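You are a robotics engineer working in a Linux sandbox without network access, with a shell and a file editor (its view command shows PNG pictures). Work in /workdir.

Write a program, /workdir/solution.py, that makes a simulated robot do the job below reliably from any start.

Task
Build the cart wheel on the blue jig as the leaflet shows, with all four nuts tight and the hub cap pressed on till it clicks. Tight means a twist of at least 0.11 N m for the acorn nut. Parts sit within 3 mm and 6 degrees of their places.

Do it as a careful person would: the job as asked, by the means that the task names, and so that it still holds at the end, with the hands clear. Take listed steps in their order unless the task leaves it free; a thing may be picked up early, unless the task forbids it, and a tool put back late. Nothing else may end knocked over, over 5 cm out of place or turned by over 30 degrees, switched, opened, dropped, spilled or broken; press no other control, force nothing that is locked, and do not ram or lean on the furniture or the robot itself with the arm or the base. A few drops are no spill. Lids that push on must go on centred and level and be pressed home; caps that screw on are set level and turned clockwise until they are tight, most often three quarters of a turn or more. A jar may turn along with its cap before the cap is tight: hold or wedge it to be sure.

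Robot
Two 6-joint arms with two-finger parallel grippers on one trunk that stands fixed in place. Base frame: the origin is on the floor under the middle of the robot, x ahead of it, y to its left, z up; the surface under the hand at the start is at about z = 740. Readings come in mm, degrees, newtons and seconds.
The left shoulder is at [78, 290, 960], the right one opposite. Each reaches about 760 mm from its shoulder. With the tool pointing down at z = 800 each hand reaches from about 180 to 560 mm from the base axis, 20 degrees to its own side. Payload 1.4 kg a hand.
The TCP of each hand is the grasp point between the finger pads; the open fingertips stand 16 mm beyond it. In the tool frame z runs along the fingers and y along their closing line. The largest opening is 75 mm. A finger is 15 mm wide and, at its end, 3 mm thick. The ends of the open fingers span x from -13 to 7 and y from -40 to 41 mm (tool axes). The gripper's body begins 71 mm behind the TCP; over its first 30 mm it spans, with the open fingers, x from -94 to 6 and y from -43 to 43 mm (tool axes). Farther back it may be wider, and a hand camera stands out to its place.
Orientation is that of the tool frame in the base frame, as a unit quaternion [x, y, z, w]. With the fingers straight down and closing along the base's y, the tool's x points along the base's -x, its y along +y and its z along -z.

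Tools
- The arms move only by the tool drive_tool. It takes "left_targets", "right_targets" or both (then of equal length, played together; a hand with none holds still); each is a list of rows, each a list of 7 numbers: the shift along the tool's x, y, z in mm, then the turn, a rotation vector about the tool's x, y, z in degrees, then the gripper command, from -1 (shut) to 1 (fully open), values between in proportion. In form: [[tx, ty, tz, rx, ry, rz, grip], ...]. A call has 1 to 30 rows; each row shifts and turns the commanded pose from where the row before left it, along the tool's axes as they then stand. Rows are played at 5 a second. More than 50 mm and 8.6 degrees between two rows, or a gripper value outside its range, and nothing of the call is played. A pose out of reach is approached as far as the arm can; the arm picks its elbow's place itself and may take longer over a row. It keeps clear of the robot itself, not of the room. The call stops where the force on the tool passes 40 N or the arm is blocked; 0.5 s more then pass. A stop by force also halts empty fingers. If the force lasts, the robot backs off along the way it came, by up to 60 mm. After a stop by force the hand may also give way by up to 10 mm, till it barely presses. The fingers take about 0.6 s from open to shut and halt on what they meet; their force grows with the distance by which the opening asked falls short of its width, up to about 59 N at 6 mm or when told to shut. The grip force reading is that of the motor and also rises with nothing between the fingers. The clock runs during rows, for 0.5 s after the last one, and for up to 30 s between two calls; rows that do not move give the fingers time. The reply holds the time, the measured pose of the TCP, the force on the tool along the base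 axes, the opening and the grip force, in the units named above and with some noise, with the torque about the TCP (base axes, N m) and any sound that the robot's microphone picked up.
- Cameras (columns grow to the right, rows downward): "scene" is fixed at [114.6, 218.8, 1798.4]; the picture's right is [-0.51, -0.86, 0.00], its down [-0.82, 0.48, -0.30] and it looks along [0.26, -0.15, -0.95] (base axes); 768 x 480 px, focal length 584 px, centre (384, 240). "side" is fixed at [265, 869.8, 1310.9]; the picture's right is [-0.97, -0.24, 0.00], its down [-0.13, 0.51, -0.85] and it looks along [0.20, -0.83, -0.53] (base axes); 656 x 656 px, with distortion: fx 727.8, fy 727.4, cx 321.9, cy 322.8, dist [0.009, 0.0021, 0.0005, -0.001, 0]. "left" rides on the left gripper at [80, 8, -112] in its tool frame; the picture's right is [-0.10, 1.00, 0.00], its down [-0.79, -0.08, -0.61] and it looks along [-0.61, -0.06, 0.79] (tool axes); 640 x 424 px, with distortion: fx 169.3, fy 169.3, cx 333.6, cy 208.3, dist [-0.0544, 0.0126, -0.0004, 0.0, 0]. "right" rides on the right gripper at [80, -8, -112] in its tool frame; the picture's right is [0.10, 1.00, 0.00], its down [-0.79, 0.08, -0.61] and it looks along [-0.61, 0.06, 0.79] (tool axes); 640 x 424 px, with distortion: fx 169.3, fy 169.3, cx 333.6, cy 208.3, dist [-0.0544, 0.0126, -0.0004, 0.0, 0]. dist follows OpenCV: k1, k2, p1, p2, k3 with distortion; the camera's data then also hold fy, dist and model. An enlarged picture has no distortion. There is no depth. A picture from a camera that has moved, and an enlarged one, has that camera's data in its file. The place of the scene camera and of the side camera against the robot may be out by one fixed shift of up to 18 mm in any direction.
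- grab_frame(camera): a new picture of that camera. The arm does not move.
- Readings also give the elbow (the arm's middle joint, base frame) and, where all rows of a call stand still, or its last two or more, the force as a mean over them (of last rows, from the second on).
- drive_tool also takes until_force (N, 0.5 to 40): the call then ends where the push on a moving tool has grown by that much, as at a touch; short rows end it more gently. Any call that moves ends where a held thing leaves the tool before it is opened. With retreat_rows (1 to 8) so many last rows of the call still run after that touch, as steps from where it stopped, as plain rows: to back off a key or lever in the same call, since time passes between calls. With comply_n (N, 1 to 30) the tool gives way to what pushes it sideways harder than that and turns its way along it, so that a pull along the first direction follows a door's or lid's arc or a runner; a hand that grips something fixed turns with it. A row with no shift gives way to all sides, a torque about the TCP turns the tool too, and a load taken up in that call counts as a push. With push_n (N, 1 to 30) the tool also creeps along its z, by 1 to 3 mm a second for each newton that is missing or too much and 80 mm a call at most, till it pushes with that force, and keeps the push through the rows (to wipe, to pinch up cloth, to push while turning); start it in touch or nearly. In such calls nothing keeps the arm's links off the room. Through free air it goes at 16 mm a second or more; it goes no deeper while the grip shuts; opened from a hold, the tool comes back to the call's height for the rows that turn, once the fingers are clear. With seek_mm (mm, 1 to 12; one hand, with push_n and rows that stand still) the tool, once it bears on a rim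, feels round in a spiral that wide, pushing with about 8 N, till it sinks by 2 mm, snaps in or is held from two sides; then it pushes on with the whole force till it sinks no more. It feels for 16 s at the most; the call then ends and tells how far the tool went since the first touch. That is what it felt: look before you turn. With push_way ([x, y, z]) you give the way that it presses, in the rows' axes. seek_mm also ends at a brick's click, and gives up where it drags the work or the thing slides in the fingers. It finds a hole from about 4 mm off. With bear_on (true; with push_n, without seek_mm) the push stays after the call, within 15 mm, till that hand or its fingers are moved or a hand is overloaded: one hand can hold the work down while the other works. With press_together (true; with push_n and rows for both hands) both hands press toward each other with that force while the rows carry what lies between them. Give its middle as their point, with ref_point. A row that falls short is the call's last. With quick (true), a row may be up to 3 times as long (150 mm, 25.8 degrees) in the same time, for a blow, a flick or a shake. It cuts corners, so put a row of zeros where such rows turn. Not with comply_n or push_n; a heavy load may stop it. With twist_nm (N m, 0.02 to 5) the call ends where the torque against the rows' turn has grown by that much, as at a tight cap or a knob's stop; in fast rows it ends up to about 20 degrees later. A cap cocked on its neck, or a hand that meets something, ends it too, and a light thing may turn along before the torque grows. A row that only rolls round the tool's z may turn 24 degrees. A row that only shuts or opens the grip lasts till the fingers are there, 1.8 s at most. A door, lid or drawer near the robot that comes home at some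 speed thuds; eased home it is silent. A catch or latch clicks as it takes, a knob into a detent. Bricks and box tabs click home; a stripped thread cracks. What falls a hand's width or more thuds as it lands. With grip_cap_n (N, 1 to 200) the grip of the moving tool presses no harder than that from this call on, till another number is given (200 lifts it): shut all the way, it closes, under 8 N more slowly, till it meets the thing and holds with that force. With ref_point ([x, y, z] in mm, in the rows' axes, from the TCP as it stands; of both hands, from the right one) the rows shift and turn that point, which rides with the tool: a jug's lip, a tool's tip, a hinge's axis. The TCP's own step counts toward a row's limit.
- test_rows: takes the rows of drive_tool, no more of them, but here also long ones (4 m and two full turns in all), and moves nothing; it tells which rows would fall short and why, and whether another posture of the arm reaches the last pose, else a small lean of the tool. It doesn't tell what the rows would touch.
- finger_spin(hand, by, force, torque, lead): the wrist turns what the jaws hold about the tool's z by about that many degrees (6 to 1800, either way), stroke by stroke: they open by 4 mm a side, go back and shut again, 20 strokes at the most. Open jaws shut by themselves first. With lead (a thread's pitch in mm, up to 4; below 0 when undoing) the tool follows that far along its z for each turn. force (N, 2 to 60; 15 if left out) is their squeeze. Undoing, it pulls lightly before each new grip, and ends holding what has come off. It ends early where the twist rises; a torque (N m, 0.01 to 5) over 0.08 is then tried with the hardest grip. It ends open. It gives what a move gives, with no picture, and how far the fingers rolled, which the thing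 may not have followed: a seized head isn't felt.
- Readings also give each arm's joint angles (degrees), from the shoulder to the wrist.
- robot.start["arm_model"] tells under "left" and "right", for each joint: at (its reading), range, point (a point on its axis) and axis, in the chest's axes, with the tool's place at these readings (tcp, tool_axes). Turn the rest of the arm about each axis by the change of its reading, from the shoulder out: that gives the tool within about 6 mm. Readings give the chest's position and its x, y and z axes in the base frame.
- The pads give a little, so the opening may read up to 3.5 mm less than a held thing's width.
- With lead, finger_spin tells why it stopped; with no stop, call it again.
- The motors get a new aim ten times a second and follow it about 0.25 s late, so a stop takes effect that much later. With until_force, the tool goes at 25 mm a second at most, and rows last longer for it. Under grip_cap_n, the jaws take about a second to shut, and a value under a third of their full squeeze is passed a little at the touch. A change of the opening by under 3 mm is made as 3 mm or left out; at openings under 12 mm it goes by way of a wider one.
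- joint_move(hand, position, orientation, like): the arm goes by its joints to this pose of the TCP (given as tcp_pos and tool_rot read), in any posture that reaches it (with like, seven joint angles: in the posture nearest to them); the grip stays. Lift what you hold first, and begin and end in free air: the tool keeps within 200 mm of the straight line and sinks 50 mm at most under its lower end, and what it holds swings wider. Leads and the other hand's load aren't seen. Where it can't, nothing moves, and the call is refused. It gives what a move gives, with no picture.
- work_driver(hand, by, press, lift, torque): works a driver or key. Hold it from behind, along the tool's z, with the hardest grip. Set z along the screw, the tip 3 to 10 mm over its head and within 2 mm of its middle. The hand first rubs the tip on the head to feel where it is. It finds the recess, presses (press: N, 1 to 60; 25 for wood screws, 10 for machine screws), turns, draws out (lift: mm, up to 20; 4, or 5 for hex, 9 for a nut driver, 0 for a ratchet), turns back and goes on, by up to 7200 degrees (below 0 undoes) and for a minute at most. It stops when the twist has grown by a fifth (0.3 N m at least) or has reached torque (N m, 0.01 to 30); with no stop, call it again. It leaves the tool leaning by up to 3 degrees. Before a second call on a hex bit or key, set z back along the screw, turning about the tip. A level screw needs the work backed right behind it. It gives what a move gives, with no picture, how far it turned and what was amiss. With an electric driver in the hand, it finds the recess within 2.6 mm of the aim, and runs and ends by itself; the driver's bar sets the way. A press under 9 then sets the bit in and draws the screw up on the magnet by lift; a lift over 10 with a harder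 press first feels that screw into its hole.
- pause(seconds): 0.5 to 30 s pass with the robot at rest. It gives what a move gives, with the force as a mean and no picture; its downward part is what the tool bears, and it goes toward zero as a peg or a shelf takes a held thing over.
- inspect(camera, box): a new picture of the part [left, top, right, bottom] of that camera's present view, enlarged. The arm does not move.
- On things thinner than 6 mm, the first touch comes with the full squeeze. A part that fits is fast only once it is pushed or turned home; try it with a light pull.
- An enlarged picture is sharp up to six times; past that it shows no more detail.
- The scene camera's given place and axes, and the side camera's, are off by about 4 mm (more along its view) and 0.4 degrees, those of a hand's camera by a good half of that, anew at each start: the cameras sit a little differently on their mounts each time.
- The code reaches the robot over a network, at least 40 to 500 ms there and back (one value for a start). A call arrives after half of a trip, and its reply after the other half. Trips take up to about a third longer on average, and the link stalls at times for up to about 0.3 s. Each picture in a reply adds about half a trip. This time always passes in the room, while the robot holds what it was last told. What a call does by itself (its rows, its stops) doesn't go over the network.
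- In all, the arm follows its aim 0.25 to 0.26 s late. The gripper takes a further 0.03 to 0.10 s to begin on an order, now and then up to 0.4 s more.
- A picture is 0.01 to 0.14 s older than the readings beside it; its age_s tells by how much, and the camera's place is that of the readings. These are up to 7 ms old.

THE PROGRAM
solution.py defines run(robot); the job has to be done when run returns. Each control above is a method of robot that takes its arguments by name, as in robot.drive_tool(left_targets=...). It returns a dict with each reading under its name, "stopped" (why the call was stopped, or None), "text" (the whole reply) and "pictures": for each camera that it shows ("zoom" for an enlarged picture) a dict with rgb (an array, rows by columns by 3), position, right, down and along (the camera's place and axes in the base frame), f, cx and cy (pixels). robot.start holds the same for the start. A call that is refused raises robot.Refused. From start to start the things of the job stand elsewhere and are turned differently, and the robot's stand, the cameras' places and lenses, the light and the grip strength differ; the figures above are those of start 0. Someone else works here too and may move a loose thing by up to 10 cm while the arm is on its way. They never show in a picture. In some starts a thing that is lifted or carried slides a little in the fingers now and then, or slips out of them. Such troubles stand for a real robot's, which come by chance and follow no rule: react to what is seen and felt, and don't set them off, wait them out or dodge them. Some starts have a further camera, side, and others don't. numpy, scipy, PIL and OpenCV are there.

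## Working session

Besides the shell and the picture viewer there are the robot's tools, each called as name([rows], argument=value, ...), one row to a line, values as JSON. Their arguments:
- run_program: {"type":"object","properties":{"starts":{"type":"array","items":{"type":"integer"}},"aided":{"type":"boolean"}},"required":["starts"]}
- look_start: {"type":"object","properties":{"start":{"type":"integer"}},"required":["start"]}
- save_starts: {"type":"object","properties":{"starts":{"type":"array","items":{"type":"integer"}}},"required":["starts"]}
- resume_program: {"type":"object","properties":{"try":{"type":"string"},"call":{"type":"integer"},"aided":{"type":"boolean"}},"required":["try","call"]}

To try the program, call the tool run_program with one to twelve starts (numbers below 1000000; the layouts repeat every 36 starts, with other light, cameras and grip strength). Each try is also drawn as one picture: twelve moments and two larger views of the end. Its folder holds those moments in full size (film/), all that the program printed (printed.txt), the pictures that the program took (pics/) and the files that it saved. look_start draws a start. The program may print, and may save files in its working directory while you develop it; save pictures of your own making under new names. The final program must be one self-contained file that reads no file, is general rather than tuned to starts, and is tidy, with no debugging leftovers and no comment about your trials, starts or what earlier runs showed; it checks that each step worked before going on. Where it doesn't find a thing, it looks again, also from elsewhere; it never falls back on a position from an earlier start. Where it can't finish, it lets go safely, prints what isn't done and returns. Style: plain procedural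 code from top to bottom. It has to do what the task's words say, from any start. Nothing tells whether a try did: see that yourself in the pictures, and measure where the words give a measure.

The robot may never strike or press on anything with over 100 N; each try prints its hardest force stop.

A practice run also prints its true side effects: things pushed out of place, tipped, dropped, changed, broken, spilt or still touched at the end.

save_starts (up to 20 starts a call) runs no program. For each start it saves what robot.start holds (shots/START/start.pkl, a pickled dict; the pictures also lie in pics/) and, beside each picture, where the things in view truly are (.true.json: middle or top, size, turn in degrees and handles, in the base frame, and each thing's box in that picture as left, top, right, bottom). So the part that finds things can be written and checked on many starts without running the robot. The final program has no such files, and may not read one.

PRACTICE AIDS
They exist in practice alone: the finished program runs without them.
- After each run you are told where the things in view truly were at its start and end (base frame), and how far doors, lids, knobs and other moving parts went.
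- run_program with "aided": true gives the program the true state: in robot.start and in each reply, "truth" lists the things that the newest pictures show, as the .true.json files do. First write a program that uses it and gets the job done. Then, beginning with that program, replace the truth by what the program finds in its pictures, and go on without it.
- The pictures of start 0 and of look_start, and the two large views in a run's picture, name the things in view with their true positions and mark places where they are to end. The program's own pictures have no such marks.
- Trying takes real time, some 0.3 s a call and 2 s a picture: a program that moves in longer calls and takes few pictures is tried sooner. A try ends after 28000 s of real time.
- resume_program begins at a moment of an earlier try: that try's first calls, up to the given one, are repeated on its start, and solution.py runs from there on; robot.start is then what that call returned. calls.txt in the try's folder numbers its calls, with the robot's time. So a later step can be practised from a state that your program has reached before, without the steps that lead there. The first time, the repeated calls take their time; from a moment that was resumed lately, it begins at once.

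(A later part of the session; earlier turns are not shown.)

```bash
cd /workdir && cat src/p1_geom.py src/p2_arm.py
```

```text
"""Builds the cart wheel on the blue jig. Lengths are in mm, angles in degrees, forces in N."""
import itertools
from collections import namedtuple
from contextlib import suppress

import cv2
import numpy as np
from numpy.linalg import inv, norm
from scipy.linalg import block_diag
from scipy.spatial import ConvexHull
from scipy.spatial.transform import Rotation

cv2.setNumThreads(1)

TABLE = 740.0
SIDE = {'left': 1, 'right': -1}
OTHER = {'left': 'right', 'right': 'left'}
RAD = np.pi / 180

world = {}      # the robot, the jig, the loose parts and the parts that are built in
arms = {}       # what is known of each arm


class Trouble(Exception):
    """A step that cannot be finished."""


class Slip(Trouble):
    """A held part has left the fingers."""


# ---------------------------------------------------------------- geometry

def rx(a):
    c, s = np.cos(a * RAD), np.sin(a * RAD)
    return np.array([[1, 0, 0], [0, c, -s], [0, s, c]])


def ry(a):
    c, s = np.cos(a * RAD), np.sin(a * RAD)
    return np.array([[c, 0, s], [0, 1, 0], [-s, 0, c]])


def rz(a):
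    c, s = np.cos(a * RAD), np.sin(a * RAD)
    return np.array([[c, -s, 0], [s, c, 0], [0, 0, 1]])


def pose(rot=None, at=(0, 0, 0)):
    out = np.eye(4)
    out[:3, 3] = at
    if rot is not None:
        out[:3, :3] = rot
    return out


def shift(x=0.0, y=0.0, z=0.0):
    return pose(at=(x, y, z))


def apply(frame, points):
    return np.asarray(points, float) @ frame[:3, :3].T + frame[:3, 3]


def twist(six):
    return pose(Rotation.from_rotvec(six[3:], degrees=True).as_matrix(), six[:3])


def untwist(frame):
    return np.r_[frame[:3, 3], Rotation.from_matrix(frame[:3, :3]).as_rotvec(degrees=True)]


def unit(v):
    return v / (norm(v, axis=-1, keepdims=True) + 1e-12)


def wrap(angle, period=360.0):
    return (angle + period / 2) % period - period / 2


def yaw_of(frame):
    """Turn about the vertical, for upright parts and for hands whose closing line is level."""
    return np.arctan2(-frame[0, 1], frame[1, 1]) / RAD


def pointing(yaw, tilt):
    """Fingers down, their tips leaning by tilt towards the heading yaw."""
    return rz(yaw) @ ry(180 - tilt)


def blend(a, b, share):
    step = untwist(inv(a) @ b)
    return a @ twist(step * share)


# ---------------------------------------------------------------- the arms

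LOWEST = np.array([-140, -80, 26, -83, 8, -110.0])
HIGHEST = np.array([165, 112, 168, 83, 172, 110.0])
FRICTION = np.array([0.5, 1.7, 0.9, 0.9, 0.7, 0.75])        # how far each joint trails its aim
SCATTER = np.array([0.1, 0.22, 0.3, 0.2, 0.16, 0.2])        # how well each joint makes a small step
STIFFNESS = np.array([80, 80, 80, 10, 10, 10.0]) * RAD      # N m for each degree
ERROR_SIZES = np.r_[30, 30, 6, 0.02, 0.02, 4, [3] * 6, [3] * 6, [0.2] * 6, [1.0] * 6]
MIDDLE = np.array([30, 45, 70, 40, 90, 0.0])


def links(hand, q):
    """The frames of the six joints and of the tool, as the motors read them."""
    s = SIDE[hand]
    steps = [pose(rz(-s * q[0]), (60, 300 * s, 960)), pose(ry(q[1]), (20, 0, 0)), pose(ry(q[2]), (0, 0, 264)),
             pose(ry(q[3]), (-60, 0, 245)), pose(rx(-s * (q[4] - 90)), (0, 0, 74)), pose(rz(-s * q[5])),
             shift(44, 0, 166.3)]
    return list(itertools.accumulate(steps, np.matmul))


def jacobian(hand, q, point):
    """Shift of the point and turn of the tool for one degree of each joint."""
    f, s = links(hand, q), SIDE[hand]
    axes = np.array([-s * f[0][:3, 2], f[1][:3, 1], f[2][:3, 1], f[3][:3, 1], -s * f[4][:3, 0], -s * f[5][:3, 2]])
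    levers = point - np.array([frame[:3, 3] for frame in f[:6]])
    return np.vstack([np.cross(axes, levers).T * RAD, axes.T])


def solve_joints(hand, tool):
    s, rot = SIDE[hand], tool[:3, :3]
    wrist = tool[:3, 3] - rot @ [44, 0, 166.3] - [60, 300 * s, 960]
    swing = np.arctan2(wrist[1], wrist[0]) / RAD
    rot = rz(-swing) @ rot
    pitch, side = np.arctan2(rot[0, 2], rot[2, 2]) / RAD % 360, -np.arcsin(rot[1, 2]) / RAD
    rot = rx(-side) @ ry(-pitch) @ rot
    out, up = norm(wrist[:2]) - 20 - 74 * np.sin(pitch * RAD), wrist[2] - 74 * np.cos(pitch * RAD)
    upper, fore = 264, np.hypot(60, 245)
    bend = np.arccos(np.clip((out ** 2 + up ** 2 - upper ** 2 - fore ** 2) / (2 * upper * fore), -1, 1))
    shoulder = (np.arctan2(out, up) - np.arctan2(fore * np.sin(bend), upper + fore * np.cos(bend))) / RAD
    elbow = (bend + np.arctan2(60, 245)) / RAD
    roll = np.arctan2(rot[1, 0], rot[0, 0]) / RAD
    return np.array([-s * swing, shoulder, elbow, pitch - shoulder - elbow, 90 - s * side, -s * roll])


def error_terms(hand, q, play):
    """The arm's errors: of its foot, of its joints (zero, play, scale) and of its hand."""
    e = arms[hand]['errors']
    return twist(e[:6]), e[6:12] - e[18:24] * play + e[24:] * (q - MIDDLE) / 100, twist(e[12:18])


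def model_pose(hand, q, play):
    foot, joints, palm = error_terms(hand, q, play)
    return foot @ links(hand, q + joints)[-1] @ palm


def hand_pose(hand):
    """Where the fingers truly are, as far as known."""
    arm = arms[hand]
    return arm['patch'] @ model_pose(hand, arm['q'], arm['play'])


def joints_for(hand, target):
    arm = arms[hand]
    foot, _, palm = error_terms(hand, MIDDLE, 0)
    q = solve_joints(hand, inv(arm['patch'] @ foot) @ target @ inv(palm))
    return q - error_terms(hand, q, arm['play'])[1]


def joint_room(hand, target):
    q = joints_for(hand, target)
    return min((q - LOWEST).min(), (HIGHEST - q).min())


def fit_errors(hand):
    """Fits the arm's errors to all poses that its camera has measured against the jig."""
    arm = arms[hand]
    spread = np.array([0.4, 0.4, 0.4, 0.12, 0.12, 0.12])
    for _ in range(4):
        normal, right = np.diag(ERROR_SIZES ** -2.0), -arm['errors'] / ERROR_SIZES ** 2
        for q, play, seen in arm['sightings']:
            foot, joints, _ = error_terms(hand, q, play)
            here = model_pose(hand, q, play)
            miss = untwist(inv(here) @ world['jig']['pose'] @ seen) / spread
            local = np.kron(np.eye(2), here[:3, :3].T)
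            by_foot = np.eye(6)
            by_foot[:3, 3:] = np.cross(np.eye(3), here[:3, 3] - foot[:3, 3]).T * RAD
            by_joint = (local @ np.kron(np.eye(2), foot[:3, :3])
                        @ jacobian(hand, q + joints, apply(inv(foot), here[:3, 3])))
            rows = np.hstack([local @ by_foot, by_joint, np.eye(6), -by_joint * play, by_joint * (q - MIDDLE) / 100])
            rows /= spread[:, None]
            weight = 1 / (1 + miss @ miss / 30)
            normal += weight * rows.T @ rows
            right += weight * rows.T @ miss
        arm['errors'] = arm['errors'] + np.linalg.solve(normal, right)


def read_tool(reply, hand):
    return pose(Rotation.from_quat(reply[hand + '_tool_rot']).as_matrix(), reply[hand + '_tcp_pos'])


def read_joints(reply, hand):
    """The joint readings, with their rounding made good from the tool's pose."""
    q, tool = np.array(reply[hand + '_joint angles'])[[0, 1, 3, 4, 5, 6]], read_tool(reply, hand)
    here = links(hand, q)[-1]
    rows = jacobian(hand, q, here[:3, 3])
    miss = np.r_[tool[:3, 3] - here[:3, 3], untwist(tool @ inv(here))[3:]]
    return q + np.linalg.solve(rows.T @ rows + np.eye(6), rows.T @ miss)


def take_readings(reply):
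    for hand, arm in arms.items():
        q = read_joints(reply, hand)
        arm['play'], arm['q'] = np.clip(arm['play'] + (q - arm['q']) / 0.17, -1, 1), q
        arm['width'] = reply[hand + '_grip_width']
        arm['force'] = np.array(reply[hand + '_wrist_force'])
        arm['moment'] = np.array(reply[hand + '_moment'])


def rows_between(a, b, opening, quick):
    step = untwist(inv(a) @ b)
    n = int(max(norm(step[:3]) / 48, norm(step[3:]) / 8.3) / (3 if quick else 1)) + 1
    stops = [blend(a, b, i / n) for i in range(n + 1)]
    return [[*map(float, untwist(inv(p) @ r)), float(opening / 37.5 - 1)] for p, r in zip(stops, stops[1:])]


def regain(hand):
    """After rows that fell short, brings the arm to a known aim close to where it is."""
    arm, robot = arms[hand], world['robot']
    for lift in (0, 15, 40, 80):
        tool = shift(lift / 2, lift / 2 * SIDE[hand], lift) @ links(hand, arm['q'])[-1]
        q = solve_joints(hand, tool)
        try:
            take_readings(robot.joint_move(hand=hand, position=tool[:3, 3].tolist(), like=np.insert(q, 2, 0).tolist(),
                                           orientation=Rotation.from_matrix(tool[:3, :3]).as_quat().tolist()))
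        except robot.Refused:
            continue
        arm['aim'], arm['side'] = q, np.zeros(6)
        return
    raise Trouble(f'the {hand} arm is stuck')


def send(hand, aims, opening=None, **options):
    """Plays joint aims, one a row. The opening is one value or one for each aim."""
    arm = arms[hand]
    openings = np.broadcast_to(arm['opening'] if opening is None else opening, len(aims))
    tools = [links(hand, q)[-1] for q in [arm['aim'], *aims]]
    rows = [row for a, b, o in zip(tools, tools[1:], openings) for row in rows_between(a, b, o, options.get('quick'))]
    arm['aim'], arm['opening'] = aims[-1], openings[-1]
    for first in range(0, len(rows), 30):
        reply = world['robot'].drive_tool(**{hand + '_targets': rows[first:first + 30]}, **options)
        take_readings(reply)
        world['heard'] += [line for line in reply['text'].splitlines() if line.startswith('heard')]
        if reply['stopped']:
            arm['aim'], arm['side'] = arm['q'], np.zeros(6)
            break
        if 'out of reach' in reply['text']:
            regain(hand)
            break
    if arm['held']:
        kind = arm['held']['kind']
        least = GRIPS[kind].width - GRIPS[kind].slack - (3.5 if kind in SLANTS else 0.5)
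        if 'left the tool' in str(reply['stopped']) or arm['width'] < least:
            raise Slip(f'the {kind} has slipped out of the fingers')


def bend(hand, point, force, q=None):
    """How far the aims must lie beyond the joints for a point of the hand to press with that force."""
    return jacobian(hand, arms[hand]['q'] if q is None else q, point)[:3].T @ force / RAD / 1000 / STIFFNESS


def burden(hand):
    """How far the aims must lead to carry what the hand holds."""
    held = arms[hand]['held']
    return bend(hand, place_of(held)[:3, 3], [0, 0, WEIGHTS.get(held['kind'], 0)]) if held else np.zeros(6)


def trail(hand, side):
    """How far the aims must lead for the joints to move to these sides."""
    back, forth = arms[hand]['lead']
    return (forth + back) / 2 + side * (forth - back) / 2 + burden(hand)


def learn_trail(hand, slid, rate):
    """Joints that have just slid to rest show how far they trail."""
    arm = arms[hand]
    behind = arm['aim'] - arm['q'] - burden(hand)
    for j in np.flatnonzero(slid):
        way, side = int(arm['side'][j] > 0), arm['side'][j]
        found = np.clip(behind[j], side * FRICTION[j] - 2.5, side * FRICTION[j] + 2.5)
        arm['lead'][[way, 1 - way], j] += rate * (found - arm['lead'][way, j]) * np.array([1, 0.4])


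def follow(hand, path, opening=None, extra=0.0, free=True, **options):
    """Takes the joints along a path, their aims leading by what friction takes, plus extra."""
    arm = arms[hand]
    aims, turned_at, run = [], arm['q'].copy(), np.zeros(6)
    for q, more in zip(path, np.broadcast_to(extra, (len(path), 6))):
        going = abs(q - turned_at) > 0.12
        side = np.where(going, np.sign(q - turned_at), arm['side'])
        run = run * (side == arm['side']) + going * abs(q - turned_at)
        arm['side'], turned_at = side, np.where(going, q, turned_at)
        aims.append(q + trail(hand, arm['side']) + more)
    send(hand, aims, opening, **options)
    if free:
        learn_trail(hand, run > 0.7, 0.4)


def eased(n):
    return (1 - np.cos(np.arange(1, n + 1) * np.pi / n)) / 2


def line_to(hand, start, end, pace):
    """Joint path of a straight, eased move; pace is the mean step of a row."""
    step = untwist(inv(start) @ end)
    n = int(max(norm(step[:3]) / pace, norm(step[3:]) / min(5, pace / 3))) + 2
    path = [joints_for(hand, blend(start, end, share)) for share in eased(n)]
    return [np.clip(q, LOWEST - [0, 0, 8, 3, 3, 4], HIGHEST + 3) for q in path]


def move(hand, *targets, pace=25, opening=None, free=True):
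    stops = [hand_pose(hand), *targets]
    path = [q for a, b in zip(stops, stops[1:]) for q in line_to(hand, a, b, pace)]
    follow(hand, path + path[-1:], opening, free=free)


def miss_of(hand, target, point):
    """Shift of a point of the hand, and turn, that would bring the hand to the target."""
    here = hand_pose(hand)
    return np.r_[apply(target, point) - apply(here, point), untwist(target @ inv(here))[3:]]


def nudge(hand, miss, point, allowed):
    """One small correction, by those joints that promise to leave the least of the miss."""
    arm = arms[hand]
    rows = jacobian(hand, arm['q'], apply(hand_pose(hand), point)) / allowed[:, None]
    miss = miss / allowed
    best = (np.inf,)
    for chosen in itertools.product((False, True), repeat=6):
        chosen = np.array(chosen)
        if chosen.any():
            part = rows[:, chosen]
            step = np.linalg.solve(part.T @ part + 0.01 * np.eye(chosen.sum()), part.T @ miss)
            cost = norm(miss - part @ step) ** 2 + 0.5 * norm(part * SCATTER[chosen]) ** 2
            if cost < best[0]:
                best = (cost, chosen, step)
    _, chosen, step = best
    before, goal = arm['q'], arm['q'].copy()
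    goal[chosen] += step
    arm['side'][chosen] = np.sign(step)
    aim = goal + trail(hand, arm['side'] * chosen)
    send(hand, [aim, aim])
    arm['asked'] = goal - before  #D
    learn_trail(hand, chosen & ((abs(arm['q'] - before) > 0.22) | (abs(goal - before) > 0.45)), 0.4)


def settle(hand, target, point=(0, 0, 0), allowed=(1, 1, 1, 1.5, 1.5, 1.5), tries=6):
    """Corrects the hand's pose until each part of its miss is about within what is allowed."""
    allowed = np.array(allowed, float)
    for _ in range(tries):
        miss = miss_of(hand, target, point)
        if norm(miss / allowed) < 1.3:
            return True
        nudge(hand, miss, point, allowed)
    return norm(miss_of(hand, target, point) / allowed) < 1.3


def set_fingers(hand, opening, rows=3, **options):
    send(hand, [arms[hand]['aim']] * rows, opening, **options)


def relax(hand, opening=None):
    """Takes the strain out of the joints, and then sets the fingers."""
    arm = arms[hand]
    arm['side'] = np.zeros(6)
    rest = arm['q'] + trail(hand, arm['side'])
    send(hand, [rest] * 5, [arm['opening']] * 2 + [arm['opening'] if opening is None else opening] * 3)


def shoulder_way(hand, point):
    """The point's shift for each mm that the shoulder alone lowers it, and the joints' turn for that."""
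    column = jacobian(hand, arms[hand]['q'], point)[:3, 1]
    return column / -column[2], np.eye(6)[1] / -column[2]


def sink(hand, point, depth):
    """Lowers the point by the shoulder alone, the other joints resting."""
    arm = arms[hand]
    arm['side'] = np.eye(6)[1]
    first, step = arm['q'] + trail(hand, arm['side']), shoulder_way(hand, point)[1] * depth
    send(hand, [first + step * share for share in (0, 0.25, 0.5, 0.75, 1, 1)])
```

```bash
cd /workdir && cat src/p4_shapes.py src/p6_survey.py
```

```text
# ---------------------------------------------------------------- the shapes

def shape(rings=(), sides=(), tubes=(), balls=(), lines=(), hulls=(), profiles=(), margin=0.5):
    """Edges and bodies. Rings are (r, z), sides (r, low, high), tubes (inner, outer, low, high), balls (z, r);
    a profile is a chain of (r, z) along a turned surface, of which only the outline shows."""
    def centred(items):
        return [(0, 0, *item) for item in items]
    return {'rings': centred(rings), 'sides': centred(sides), 'tubes': centred(tubes), 'balls': centred(balls),
            'lines': list(lines), 'hulls': [ConvexHull(corners).equations for corners in hulls],
            'profiles': centred(profiles), 'margin': margin, 'frame': np.eye(4)}


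def merged(*shapes):
    lists = [key for key, value in shapes[0].items() if isinstance(value, list)]
    return {**shapes[0], **{key: [item for one in shapes for item in one[key]] for key in lists}}


def moved(one, x, y):
    out = {key: [(item[0] + x, item[1] + y, *item[2:]) for item in one[key]]
           for key in ('rings', 'sides', 'tubes', 'balls', 'profiles')}
    out['lines'] = [(a + [x, y, 0], b + [x, y, 0]) for a, b in one['lines']]
    out['hulls'] = [np.c_[p[:, :3], p[:, 3] - p[:, :2] @ [x, y]] for p in one['hulls']]
    return {**one, **out}


def laid(one, foot, height, slope=0):
    """The shape lying on its side, with the middle of its foot at that x and height."""
    return {**one, 'frame': pose(ry(-90 - slope), (foot, 0, height))}


def corners(count, across, z, turn=0.0):
    a = (turn + (np.arange(count) + 0.5) * 360 / count) * RAD
    r = across / 2 / np.cos(np.pi / count)
    return np.c_[r * np.cos(a), r * np.sin(a), np.full(count, z)]


def loop(points):
    return [(points[i - 1], points[i]) for i in range(len(points))]


def hexagon(across, low, high):
    """A six-sided prism with its flats towards x."""
    foot, top = corners(6, across, low), corners(6, across, high)
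    return shape(lines=loop(foot) + loop(top) + list(zip(foot, top)), hulls=[np.vstack([foot, top])])


def bore(r, low, high):
    return [(r + 1, high), (r, high), (r, low), (r + 1, low)]


def at_studs(one):
    return merged(*(moved(one, x, y) for x, y in STUDS))


STUDS = [(x, y) for x in (28.28, -28.28) for y in (-28.28, 28.28)]
POST_TOP, PIN_TOP = 40.5, 72.3
PLATE = corners(4, 170, 10.0)
DISH = [(55, 0.4), (61.7, 0.4), (62.65, 1.4), (62.65, 13.25), (69.7, 13.25), (69.9, 14.6), (69.3, 15.4), (60.8, 15.4),
        (59.3, 12.8), (59.3, 3)]
WASHER = [(4.8, 3), (4.4, 2.6), (4.4, 0.4), (4.8, 0), (9.07, 0), (9.47, 0.4), (9.47, 2.6), (9.07, 3)]
SEAL = [(10, 0), (15.1, 0), (16.06, 1), (16.06, 6.8), (15.1, 7.8), (7.2, 7.8), (6.37, 6.9), (6.37, 0)]
CAP = [(10, 0), (19.9, 0), (20.3, 0.4), (20.3, 27.7), (19.5, 30.7), (5, 30.7)]
SHOULDER = [(101.3, 32.2), (98.9, 34.9), (92, 39.9), (65.1, 41.5), (62.9, 39.2)]

SHAPES = {
    'jig': merged(
        shape(rings=[(4.1, PIN_TOP), (10, 12.8)], sides=[(5.9, 13, 70)], tubes=[(0, 5.9, 0, 71)],
              lines=loop(PLATE) + loop(corners(4, 170, 1.0)), hulls=[np.vstack([PLATE, corners(4, 170, 0.0)])]),
        at_studs(shape(rings=[(12.03, POST_TOP)], sides=[(12.03, 10, POST_TOP)], tubes=[(7.3, 12.03, 0, POST_TOP)],
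                       lines=loop(corners(6, 13.55, POST_TOP, 30)))),
        *(moved(shape(lines=loop(corners(6, 10, 13.8))), x, y) for x in (72, -72) for y in (72, -72))),
    'bolt': merged(hexagon(13.05, 0.75, 5.3), shape(rings=[(2.95, 22.2)], sides=[(3.95, 6, 20)], tubes=[(0, 3.85, 0, 20.5)])),
    'lower bearing': shape(rings=[(16.47, 0.3), (11.77, 12), (8.47, 12), (7.04, 12)], sides=[(13.85, 4, 11)],
                           tubes=[(6.2, 14, 0, 11.2), (6.2, 16.3, 0.6, 2)]),
    'upper bearing': shape(rings=[(14, 0.7), (16.55, 11.5), (11.8, 12), (8.55, 12), (6.7, 12)], sides=[(14, 1, 9)],
                           tubes=[(6.2, 14, 0.7, 11.2), (6.2, 16.5, 10.3, 11.5)]),
    'spacer': shape(rings=[(9.3, 1.2), (9.3, 28), (6.15, 28.1)], sides=[(9.3, 2, 27)], tubes=[(6.15, 9.3, 1.2, 28)]),
    'red rim half': merged(
        shape(rings=[(70, 1.9), (62.4, 32.5), (14.05, 52.7)], sides=[(16.5, 36, 51)],
              tubes=[(60, 69.5, 0, 1.9), (14.05, 62.4, 0, 32.5), (14.05, 16.5, 0, 52)]),
        at_studs(shape(rings=[(4.75, 33.5)]))),
    'tyre': shape(profiles=[SHOULDER + [(r, 42 - z) for r, z in SHOULDER[::-1]] + SHOULDER[:2]],
                  tubes=[(63, 101, 10, 32), (63, 91, 2.8, 39.2), (65.3, 72, 1, 41)]),
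    'white rim half': merged(
        shape(rings=[(17.5, 3)], profiles=[DISH, bore(17.5, 0, 3)],
              tubes=[(17.7, 62, -0.6, -0.4), (59.6, 62.4, 1.2, 13), (60.4, 62.4, 12, 14.5), (60.9, 69.6, 13.4, 15.2)]),
        at_studs(shape(rings=[(4.75, 3)], profiles=[bore(4.75, 0, 3)]))),
    'washer': shape(profiles=[WASHER + WASHER[:2]], sides=[(9.47, 0, 3)], tubes=[(4.6, 9.3, 0.3, 2.7)]),
    'nut': merged(hexagon(14.15, 0, 16), shape(balls=[(16.2, 6.5)], tubes=[(0, 5.5, 0, 20)])),
    'seal': shape(profiles=[SEAL], rings=[(16.06, 6.9)], sides=[(16.06, 1, 6.8)], tubes=[(6.5, 15.9, 0.8, 7)]),
    'cap': shape(profiles=[CAP], sides=[(20.3, 1, 26.7)], tubes=[(0, 20, 0.4, 27.7), (0, 19.3, 1, 30.6)]),
}
FALLEN = {'fallen ' + kind: kind for kind in ('spacer', 'nut', 'bolt')}
SHAPES.update({
    'fallen spacer': laid(shape(rings=list(itertools.product((9.3, 6.15), (0, 28))), sides=[(9.3, 0, 28)],
                                tubes=[(6.15, 9.3, 0, 28)]), 14, 9.3),
    'fallen nut': laid(merged(SHAPES['nut'], shape(rings=[(3.8, 0)])), 11.3, 7.1),
    'fallen bolt': laid(SHAPES['bolt'], 15.5, 7.2, 9),
})
BUILT_SHAPES = {
    'white rim half': merged(shape(rings=[(17.5, 3)], profiles=[DISH],
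                                   tubes=[(17.7, 62, 0, 2.8), *(tube[2:] for tube in SHAPES['white rim half']['tubes'][1:])]),
                             at_studs(shape(rings=[(4.75, 3)]))),
}

# One finger in the hand's frame, y counted from its pad: the tip, the part behind it, and its edges in the picture.
CORNER = np.array([4.0, 0, 16.8])
KNUCKLE = [[4.4, 0, -10.2], [4.4, 7.6, -10.2], [-30.5, 0, -10.2], [-29, 7.6, -10.2]]
FINGER = [np.array([[4, 0, 16.9], [4.6, 2.5, 16.9], [-7.6, 0, 16.4], [-7.6, 2.5, 16.4], *KNUCKLE]),
          np.array([*KNUCKLE, [5, 0, -58], [5, 27, -52], [-70, 0, -58], [-66, 27, -52]])]
FINGER_EDGE = np.array([[4.67, 12.16, -22], [4.34, 7.56, -10.24], [4.6, 2.45, 16.93], [3.44, 0, 16.93],
                        [-7.57, -0.04, 16.44], [-28.56, 0.35, -8]])
PALM = np.array(list(itertools.product((-94, 8), (-50, 50), (-71, -190))), float)


def thing_of(kind, place, holder=None):
    return {'kind': kind, 'shape': SHAPES[kind], 'pose': place, 'holder': holder}


def both_fingers(points, width):
    return [(points + [0, width / 2, 0]) * [1, s, 1] for s in (1, -1)]


def finger_shape(width):
    return shape(lines=[edge for points in both_fingers(FINGER_EDGE, width) for edge in loop(points)[1:]])


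def fingers_of(view):
    if 'fingers' not in view:
        hulls = [points for part in FINGER for points in both_fingers(part, view['width'])]
        view['fingers'] = {'kind': 'fingers', 'holder': view['hand'], 'pose': np.eye(4),
                           'shape': shape(hulls=[*hulls, PALM], margin=0.7)}
    return view['fingers']


def hand_points(hand, width):
    """Points all over the fingers, the palm and the camera."""
    camera = arms[hand]['mount']
    bodies = [*(points for part in FINGER for points in both_fingers(part, width)), PALM,
              apply(camera, list(itertools.product((-16, 16), (-16, 16), (-26, 6))))]
    return np.vstack([(body[:, None] + body)[np.triu_indices(8)] / 2 for body in bodies])


def clearance(points, things):
    """The least distance of the points from the things and the table."""
    least = points[:, 2].min() - TABLE
    for thing in things:
        if norm(points - thing['pose'][:3, 3], axis=1).min() > 150:
            continue
        local = apply(inv(body_of(thing)), points)
        for x, y, inner, outer, low, high in thing['shape']['tubes']:
            r = np.hypot(local[:, 0] - x, local[:, 1] - y)
            gaps = [r - outer, (inner or -99) - r, low - local[:, 2], local[:, 2] - high]
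            least = min(least, np.max(gaps, axis=0).min())
        for planes in thing['shape']['hulls']:
            least = min(least, (local @ planes[:, :3].T + planes[:, 3]).max(1).min())
    return least


# ---------------------------------------------------------------- finding the parts

# how many there are, their colour, the height of their face, their radii, their turn of symmetry
Kind = namedtuple('Kind', 'count colour face inner outer symmetry')
KINDS = {
    'tyre': Kind(1, 'dark', 40, 68, 100, 0),
    'red rim half': Kind(1, 'red', 30, 0, 66, 90),
    'white rim half': Kind(1, 'white', 10, 20, 68, 90),
    'cap': Kind(1, 'dark', 20, 0, 20, 0),
    'seal': Kind(1, 'orange', 7, 7, 16, 0),
    'lower bearing': Kind(1, 'metal', 10, 6, 16, 0),
    'upper bearing': Kind(1, 'metal', 10, 6, 16, 0),
    'spacer': Kind(1, 'yellow', 16, 0, 10, 0),
    'washer': Kind(4, 'yellow', 2, 0, 9, 0),
    'nut': Kind(4, 'metal', 12, 0, 7, 60),
    'bolt': Kind(4, 'metal', 10, 0, 7, 60),
    'fallen spacer': Kind(0, 'yellow', 12, 0, 14, 180),
    'fallen nut': Kind(0, 'metal', 9, 0, 11, 360),
    'fallen bolt': Kind(0, 'metal', 7, 0, 11, 360),
}
LOOKOUTS = [(410, 230, 5), (410, 420, 5), (410, 50, 8), (540, 380, 22), (540, 170, 22), (330, 330, 0), (330, 110, 0),
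            (480, 520, 15), (520, 20, 25)]
CELL = 2.0
RIDGE = 17.0    # height of the narrow rail that the washers lie on


def tones(rgb):
    """Brightness, redness and blueness, all as logarithms."""
    r, g, b = np.moveaxis(np.log(rgb.astype('f4') + 10), -1, 0)
    return np.stack([(r + g + b) / 3, r - g, b - g], -1)


def colour_share(tone, colour):
    """How much tones, taken against that of the wood, are of the colour (0 to 1)."""
    def above(value, level, width):
        return np.clip((value - level) / width + 0.5, 0, 1)
    light, red, blue = np.moveaxis(tone, -1, 0)
    grey = above(blue - red, 0.3, 0.2)
    return {'dark': grey * above(-light, 0.35, 0.3),
            'white': grey * above(light, 0.1, 0.2),
            'metal': np.maximum(grey, above(-light, 0.8, 0.3)),
            'red': above(red, 0.25, 0.2) * above(blue, 0.1, 0.2),
            'orange': above(red, 0.15, 0.12) * above(-blue, 0.05, 0.15),
            'yellow': above(-blue, 0.2, 0.16),
            'wood': above(-abs(blue), -0.22, 0.1) * above(-abs(red), -0.14, 0.08)}[colour]


def wood_tone(view):
    tone = tones(view['rgb'][::4, ::4]).reshape(-1, 3)
    warm = (tone[:, 1] > 0.08) & (tone[:, 1] < 0.45) & (tone[:, 2] < -0.15)
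    return np.median(tone[warm] if warm.sum() > 200 else tone, axis=0)


def silhouette_mask(view, things):
    """The parts of the picture that these things, the fingers and the palm cover."""
    mask = np.zeros(view['rgb'].shape[:2], 'u1')
    bodies = [apply(view['pose'], p) for part in FINGER for p in both_fingers(part, view['width'])]
    bodies.append(apply(view['pose'], PALM * [1, 1, 0] + [0, 0, -71]))
    for thing in things:
        if thing['kind'] == 'jig':
            bodies.append(apply(thing['pose'], np.vstack([PLATE, corners(4, 172, 0.0), corners(4, 80, 60.0)])))
        for x, y, _, outer, low, high in thing['shape']['tubes']:
            bodies.append(apply(body_of(thing), np.vstack([corners(16, 2 * outer + 5, z) for z in (low, high)]) + [x, y, 0]))
    for body in bodies:
        seen = apply(inv(eye_of(view)), body)
        if seen[:, 2].min() > 10:
            cv2.fillConvexPoly(mask, cv2.convexHull(pixels(view, seen).astype('i4')), 1)
    return cv2.dilate(mask, np.ones((3, 3)))


def table_map(view, known):
    """The picture as a map of the table: the cells' places, tones against the wood, and which cells lie open to view."""
    eye, cells = eye_of(view), np.arange(-380, 380, CELL)
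    ground = np.stack(np.meshgrid(cells + eye[0, 3] + 80, cells + eye[1, 3], [TABLE + 10], indexing='ij'), -1)[:, :, 0]
    spots = pixels(view, apply(inv(eye), ground))
    tone = sample(tones(cv2.GaussianBlur(view['rgb'], (0, 0), 0.7)), spots) - wood_tone(view)
    wood = (colour_share(tone, 'wood') > 0.5) & (tone[..., 0] > -0.55) & in_picture(view, spots)
    _, labels, stats, _ = cv2.connectedComponentsWithStats(cv2.morphologyEx(wood.astype('u1'), cv2.MORPH_OPEN, np.ones((7, 7))))
    table = np.zeros(wood.shape, 'u1')
    if len(stats) > 1:
        cv2.fillConvexPoly(table, cv2.convexHull(cv2.findNonZero((labels == 1 + stats[1:, 4].argmax()).astype('u1'))), 1)
    return ground, tone, table * (sample(silhouette_mask(view, known), spots) == 0).astype('f4')


def on_ray(view, point, height):
    """Where the ray from the view's eye to the point is at that height over the table."""
    eye = eye_of(view)[:3, 3]
    return eye + (point - eye) * (eye[2] - TABLE - height) / (eye[2] - point[2])


def find_rail():
    """The row in which the washers lie, as a frame with its y along the row."""
    row = [thing['pose'][:3, 3] for thing in world['loose'] if thing['kind'] == 'washer']
    rails = [pose(rz(wrap(np.arctan2(a[0] - b[0], b[1] - a[1]) / RAD, 180)), a) for a, b in itertools.combinations(row, 2)]
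    world['rail'] = min(rails, key=lambda rail: np.minimum(abs(apply(inv(rail), row)[:, 0]), 10).sum(), default=None)


def by_rail(point, distance):
    return world['rail'] is None or (abs(apply(inv(world['rail']), point)[:2]) < [distance, 150]).all()


def standing_at(view, spot, kind):
    """Where a part stands whose face the view shows in line with the spot."""
    face = KINDS[kind].face
    foot = RIDGE if kind == 'washer' and by_rail(on_ray(view, spot, RIDGE + face), 12) else 0
    return on_ray(view, spot, foot + face) - [0, 0, face]


def candidates(view, kind, known):
    """Places on the table where the picture has the kind's colour in about its size, best first."""
    _, colour, face, inner, outer, _ = KINDS[kind]
    ground, tone, open_ground = table_map(view, known)
    radius = np.hypot(*np.meshgrid(*[np.arange(-int(outer / CELL) - 14, int(outer / CELL) + 15) * CELL] * 2))
    body, around = (radius >= inner) & (radius <= outer), (radius >= outer + 9) & (radius <= outer + 22)

    def mean(values, area, least):
        kernel = (area / area.sum()).astype('f4')
        return (cv2.filter2D((values * open_ground).astype('f4'), -1, kernel)
                / np.maximum(cv2.filter2D(open_ground, -1, kernel), least))
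    share = colour_share(tone, colour)
    if colour == 'metal':
        usual = cv2.medianBlur(np.clip(128 + 64 * tone, 0, 255).astype('u1'), 2 * int(outer) + 1) / 64 - 2
        share = np.clip(norm((tone - usual) * [1, 2, 2], axis=-1) / 0.3 - 0.3, 0, 1)
    score = mean(share, body, 0.9) - 1.5 * mean(share, around, 0.5)
    score *= (mean(colour_share(tone, 'wood'), around, 0.3) > 0.55) & (norm(ground - ground.mean((0, 1)), axis=-1) < 260)
    score *= (ground[..., 0] > 270) & (abs(ground[..., 1]) < 630)
    peaks = (score > (0.2 if outer < 12 else 0.35)) & (score == cv2.dilate(score, np.ones((11, 11))))
    best = sorted(np.argwhere(peaks), key=lambda at: -score[at[0], at[1]])[:9]
    return [standing_at(view, ground[i, j], kind) + [0, 0, face] for i, j in best]


def locate(views, thing, reach, screens=(), turn=None, rise=6):
    """Corrects the pose of an upright thing, which lies within reach, rise and turn of where it is thought to be."""
    size, symmetry = KINDS[thing['kind']].outer, KINDS[thing['kind']].symmetry
    turn = symmetry / 2 if turn is None else turn
    start, eye = thing['pose'], eye_of(views[0])
    ray = unit(start[:3, 3] - eye[:3, 3])
    depth = apply(inv(eye), start[:3, 3])[2]
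    step, far = max(2.2 * depth / views[0]['f'], reach / 28), np.hypot(reach, rise)
    shifts = across_grid(views[0], start[:3, 3], far, step)[:, None] + grid((ray, far, step * depth / (size + 5)))
    slack = min(step * depth / (size + 5) / 2, far)
    shifts = shifts[(norm(shifts[..., :2], axis=-1) < reach + slack) & (abs(shifts[..., 2]) < rise + slack)]
    trials = []
    for yaw in np.arange(-turn, turn + 0.1, 4 if size > 50 else 10) if symmetry else [0]:
        thing['pose'] = start @ pose(rz(yaw))
        step_by, score = best_shift(views, [thing], shifts, screens)
        trials.append((score, step_by @ thing['pose']))
    thing['pose'] = max(trials, key=lambda trial: trial[0])[1]
    fit(views, [thing], [(thing, [3, 3, rise / 2, 0.7, 0.7, 6 if symmetry else 0])], screens, reaches=(7, 4, 3, 3, 2, 2))
    return thing['match']


def identify(hand, spot, like, wanted):
    """The part that best explains a picture of the spot, of those that look somewhat like that kind; and by how much.
    The wanted kind may also lie on its side."""
    like = KINDS[like]
    view, trials = look(hand, spot, 3.4 * like.outer + 30), [{'kind': None, 'match': 0}]
    for kind, own in KINDS.items():
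        similar = own.colour == like.colour or {own.colour, like.colour} == {'orange', 'yellow'}
        if view and similar and 0.35 < own.outer / like.outer < 2.8 and (own.count or upright(kind) == wanted):
            foot = standing_at(view, spot, kind)
            thing = thing_of(kind, shift(*foot))
            locate([view], thing, 8 + own.outer / 5, everything(), rise=8)
            trials.append({**thing, 'pose': stood(thing, foot[2])})
    dbg('identify', spot, [(t['kind'], round(t['match'], 2), t['count']) for t in trials[1:]])  #D
    best = max(trials, key=lambda thing: thing['match'])
    return best, best['match'] - max((thing['match'] for thing in trials if thing['kind'] != best['kind']), default=0)


def everything():
    return [world['jig'], *world['built'], *world['loose']]


def upright(kind):
    return FALLEN.get(kind, kind)


def missing():
    have = [upright(thing['kind']) for thing in everything() + [arm['held'] for arm in arms.values() if arm['held']]]
    return [kind for kind in KINDS if have.count(kind) < KINDS[kind].count]


def is_new(spot):
    return all(norm(spot[:2] - thing['pose'][:2, 3]) > 14 for thing in world['loose'])


def stood(thing, level):
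    """The pose of a thing that has been measured, set upright on that level."""
    return pose(rz(yaw_of(thing['pose'])), (*thing['pose'][:2, 3], level))


def note(thing):
    if upright(thing['kind']) in missing() and is_new(thing['pose'][:3, 3]):
        world['loose'].append(thing)


def forget(thing):
    for things in ('loose', 'built'):
        world[things] = [other for other in world[things] if other is not thing]


def scan(hand, checked, wanted):
    """Adds the missing parts that the hand's camera sees from where it is. Doubtful ones get a closer look."""
    view, tried, doubts = picture_of(hand, [90, 0, 550, 305]), [], []
    for kind, (_, colour, _, _, outer, _) in KINDS.items():
        for spot in candidates(view, kind, everything()) if kind in missing() else []:
            untried = all(norm(spot[:2] - at) > 14 or was != (colour, outer) for at, was in tried)
            if kind in missing() and is_new(spot) and untried:
                tried.append((spot[:2], (colour, outer)))
                thing, margin = identify(hand, spot, kind, wanted)
                if thing['match'] > (0.62 if outer < 50 else 0.5) and margin > 0.1:
                    note(thing)
                elif thing['match'] > 0.38:
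                    doubts.append((thing['match'], spot, kind))
    for _, spot, kind in sorted(doubts, key=lambda doubt: -doubt[0]):
        above = np.array([spot[0] - 10, spot[1], TABLE + 95])
        target = within_reach(hand, above, heading(hand, above), 18)
        if kind in missing() and is_new(spot) and merit(hand, target, 75, everything()) > -30:
            if sum(norm(spot[:2] - at) < 14 for at in checked) < 2:
                checked.append(spot[:2])
                travel(hand, target, 75)
                thing, _ = identify(hand, spot, kind, wanted)
                if thing['match'] > 0.55:
                    note(thing)


def survey(near=None, wanted=None):
    """Looks over the table from one lookout after the other, until nothing wanted is missing."""
    spots = [(hand, np.array([x, y * SIDE[hand], TABLE + 225]), tilt) for x, y, tilt in LOOKOUTS for hand in SIDE]
    if near is not None:
        spots.sort(key=lambda spot: norm(spot[1][:2] - near[:2]))
    checked = []
    for hand, spot, tilt in spots:
        if not any(kind == wanted or wanted is None for kind in missing()):
            return
        travel(hand, within_reach(hand, spot, 0, tilt), 75)
        scan(hand, checked, wanted)
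```

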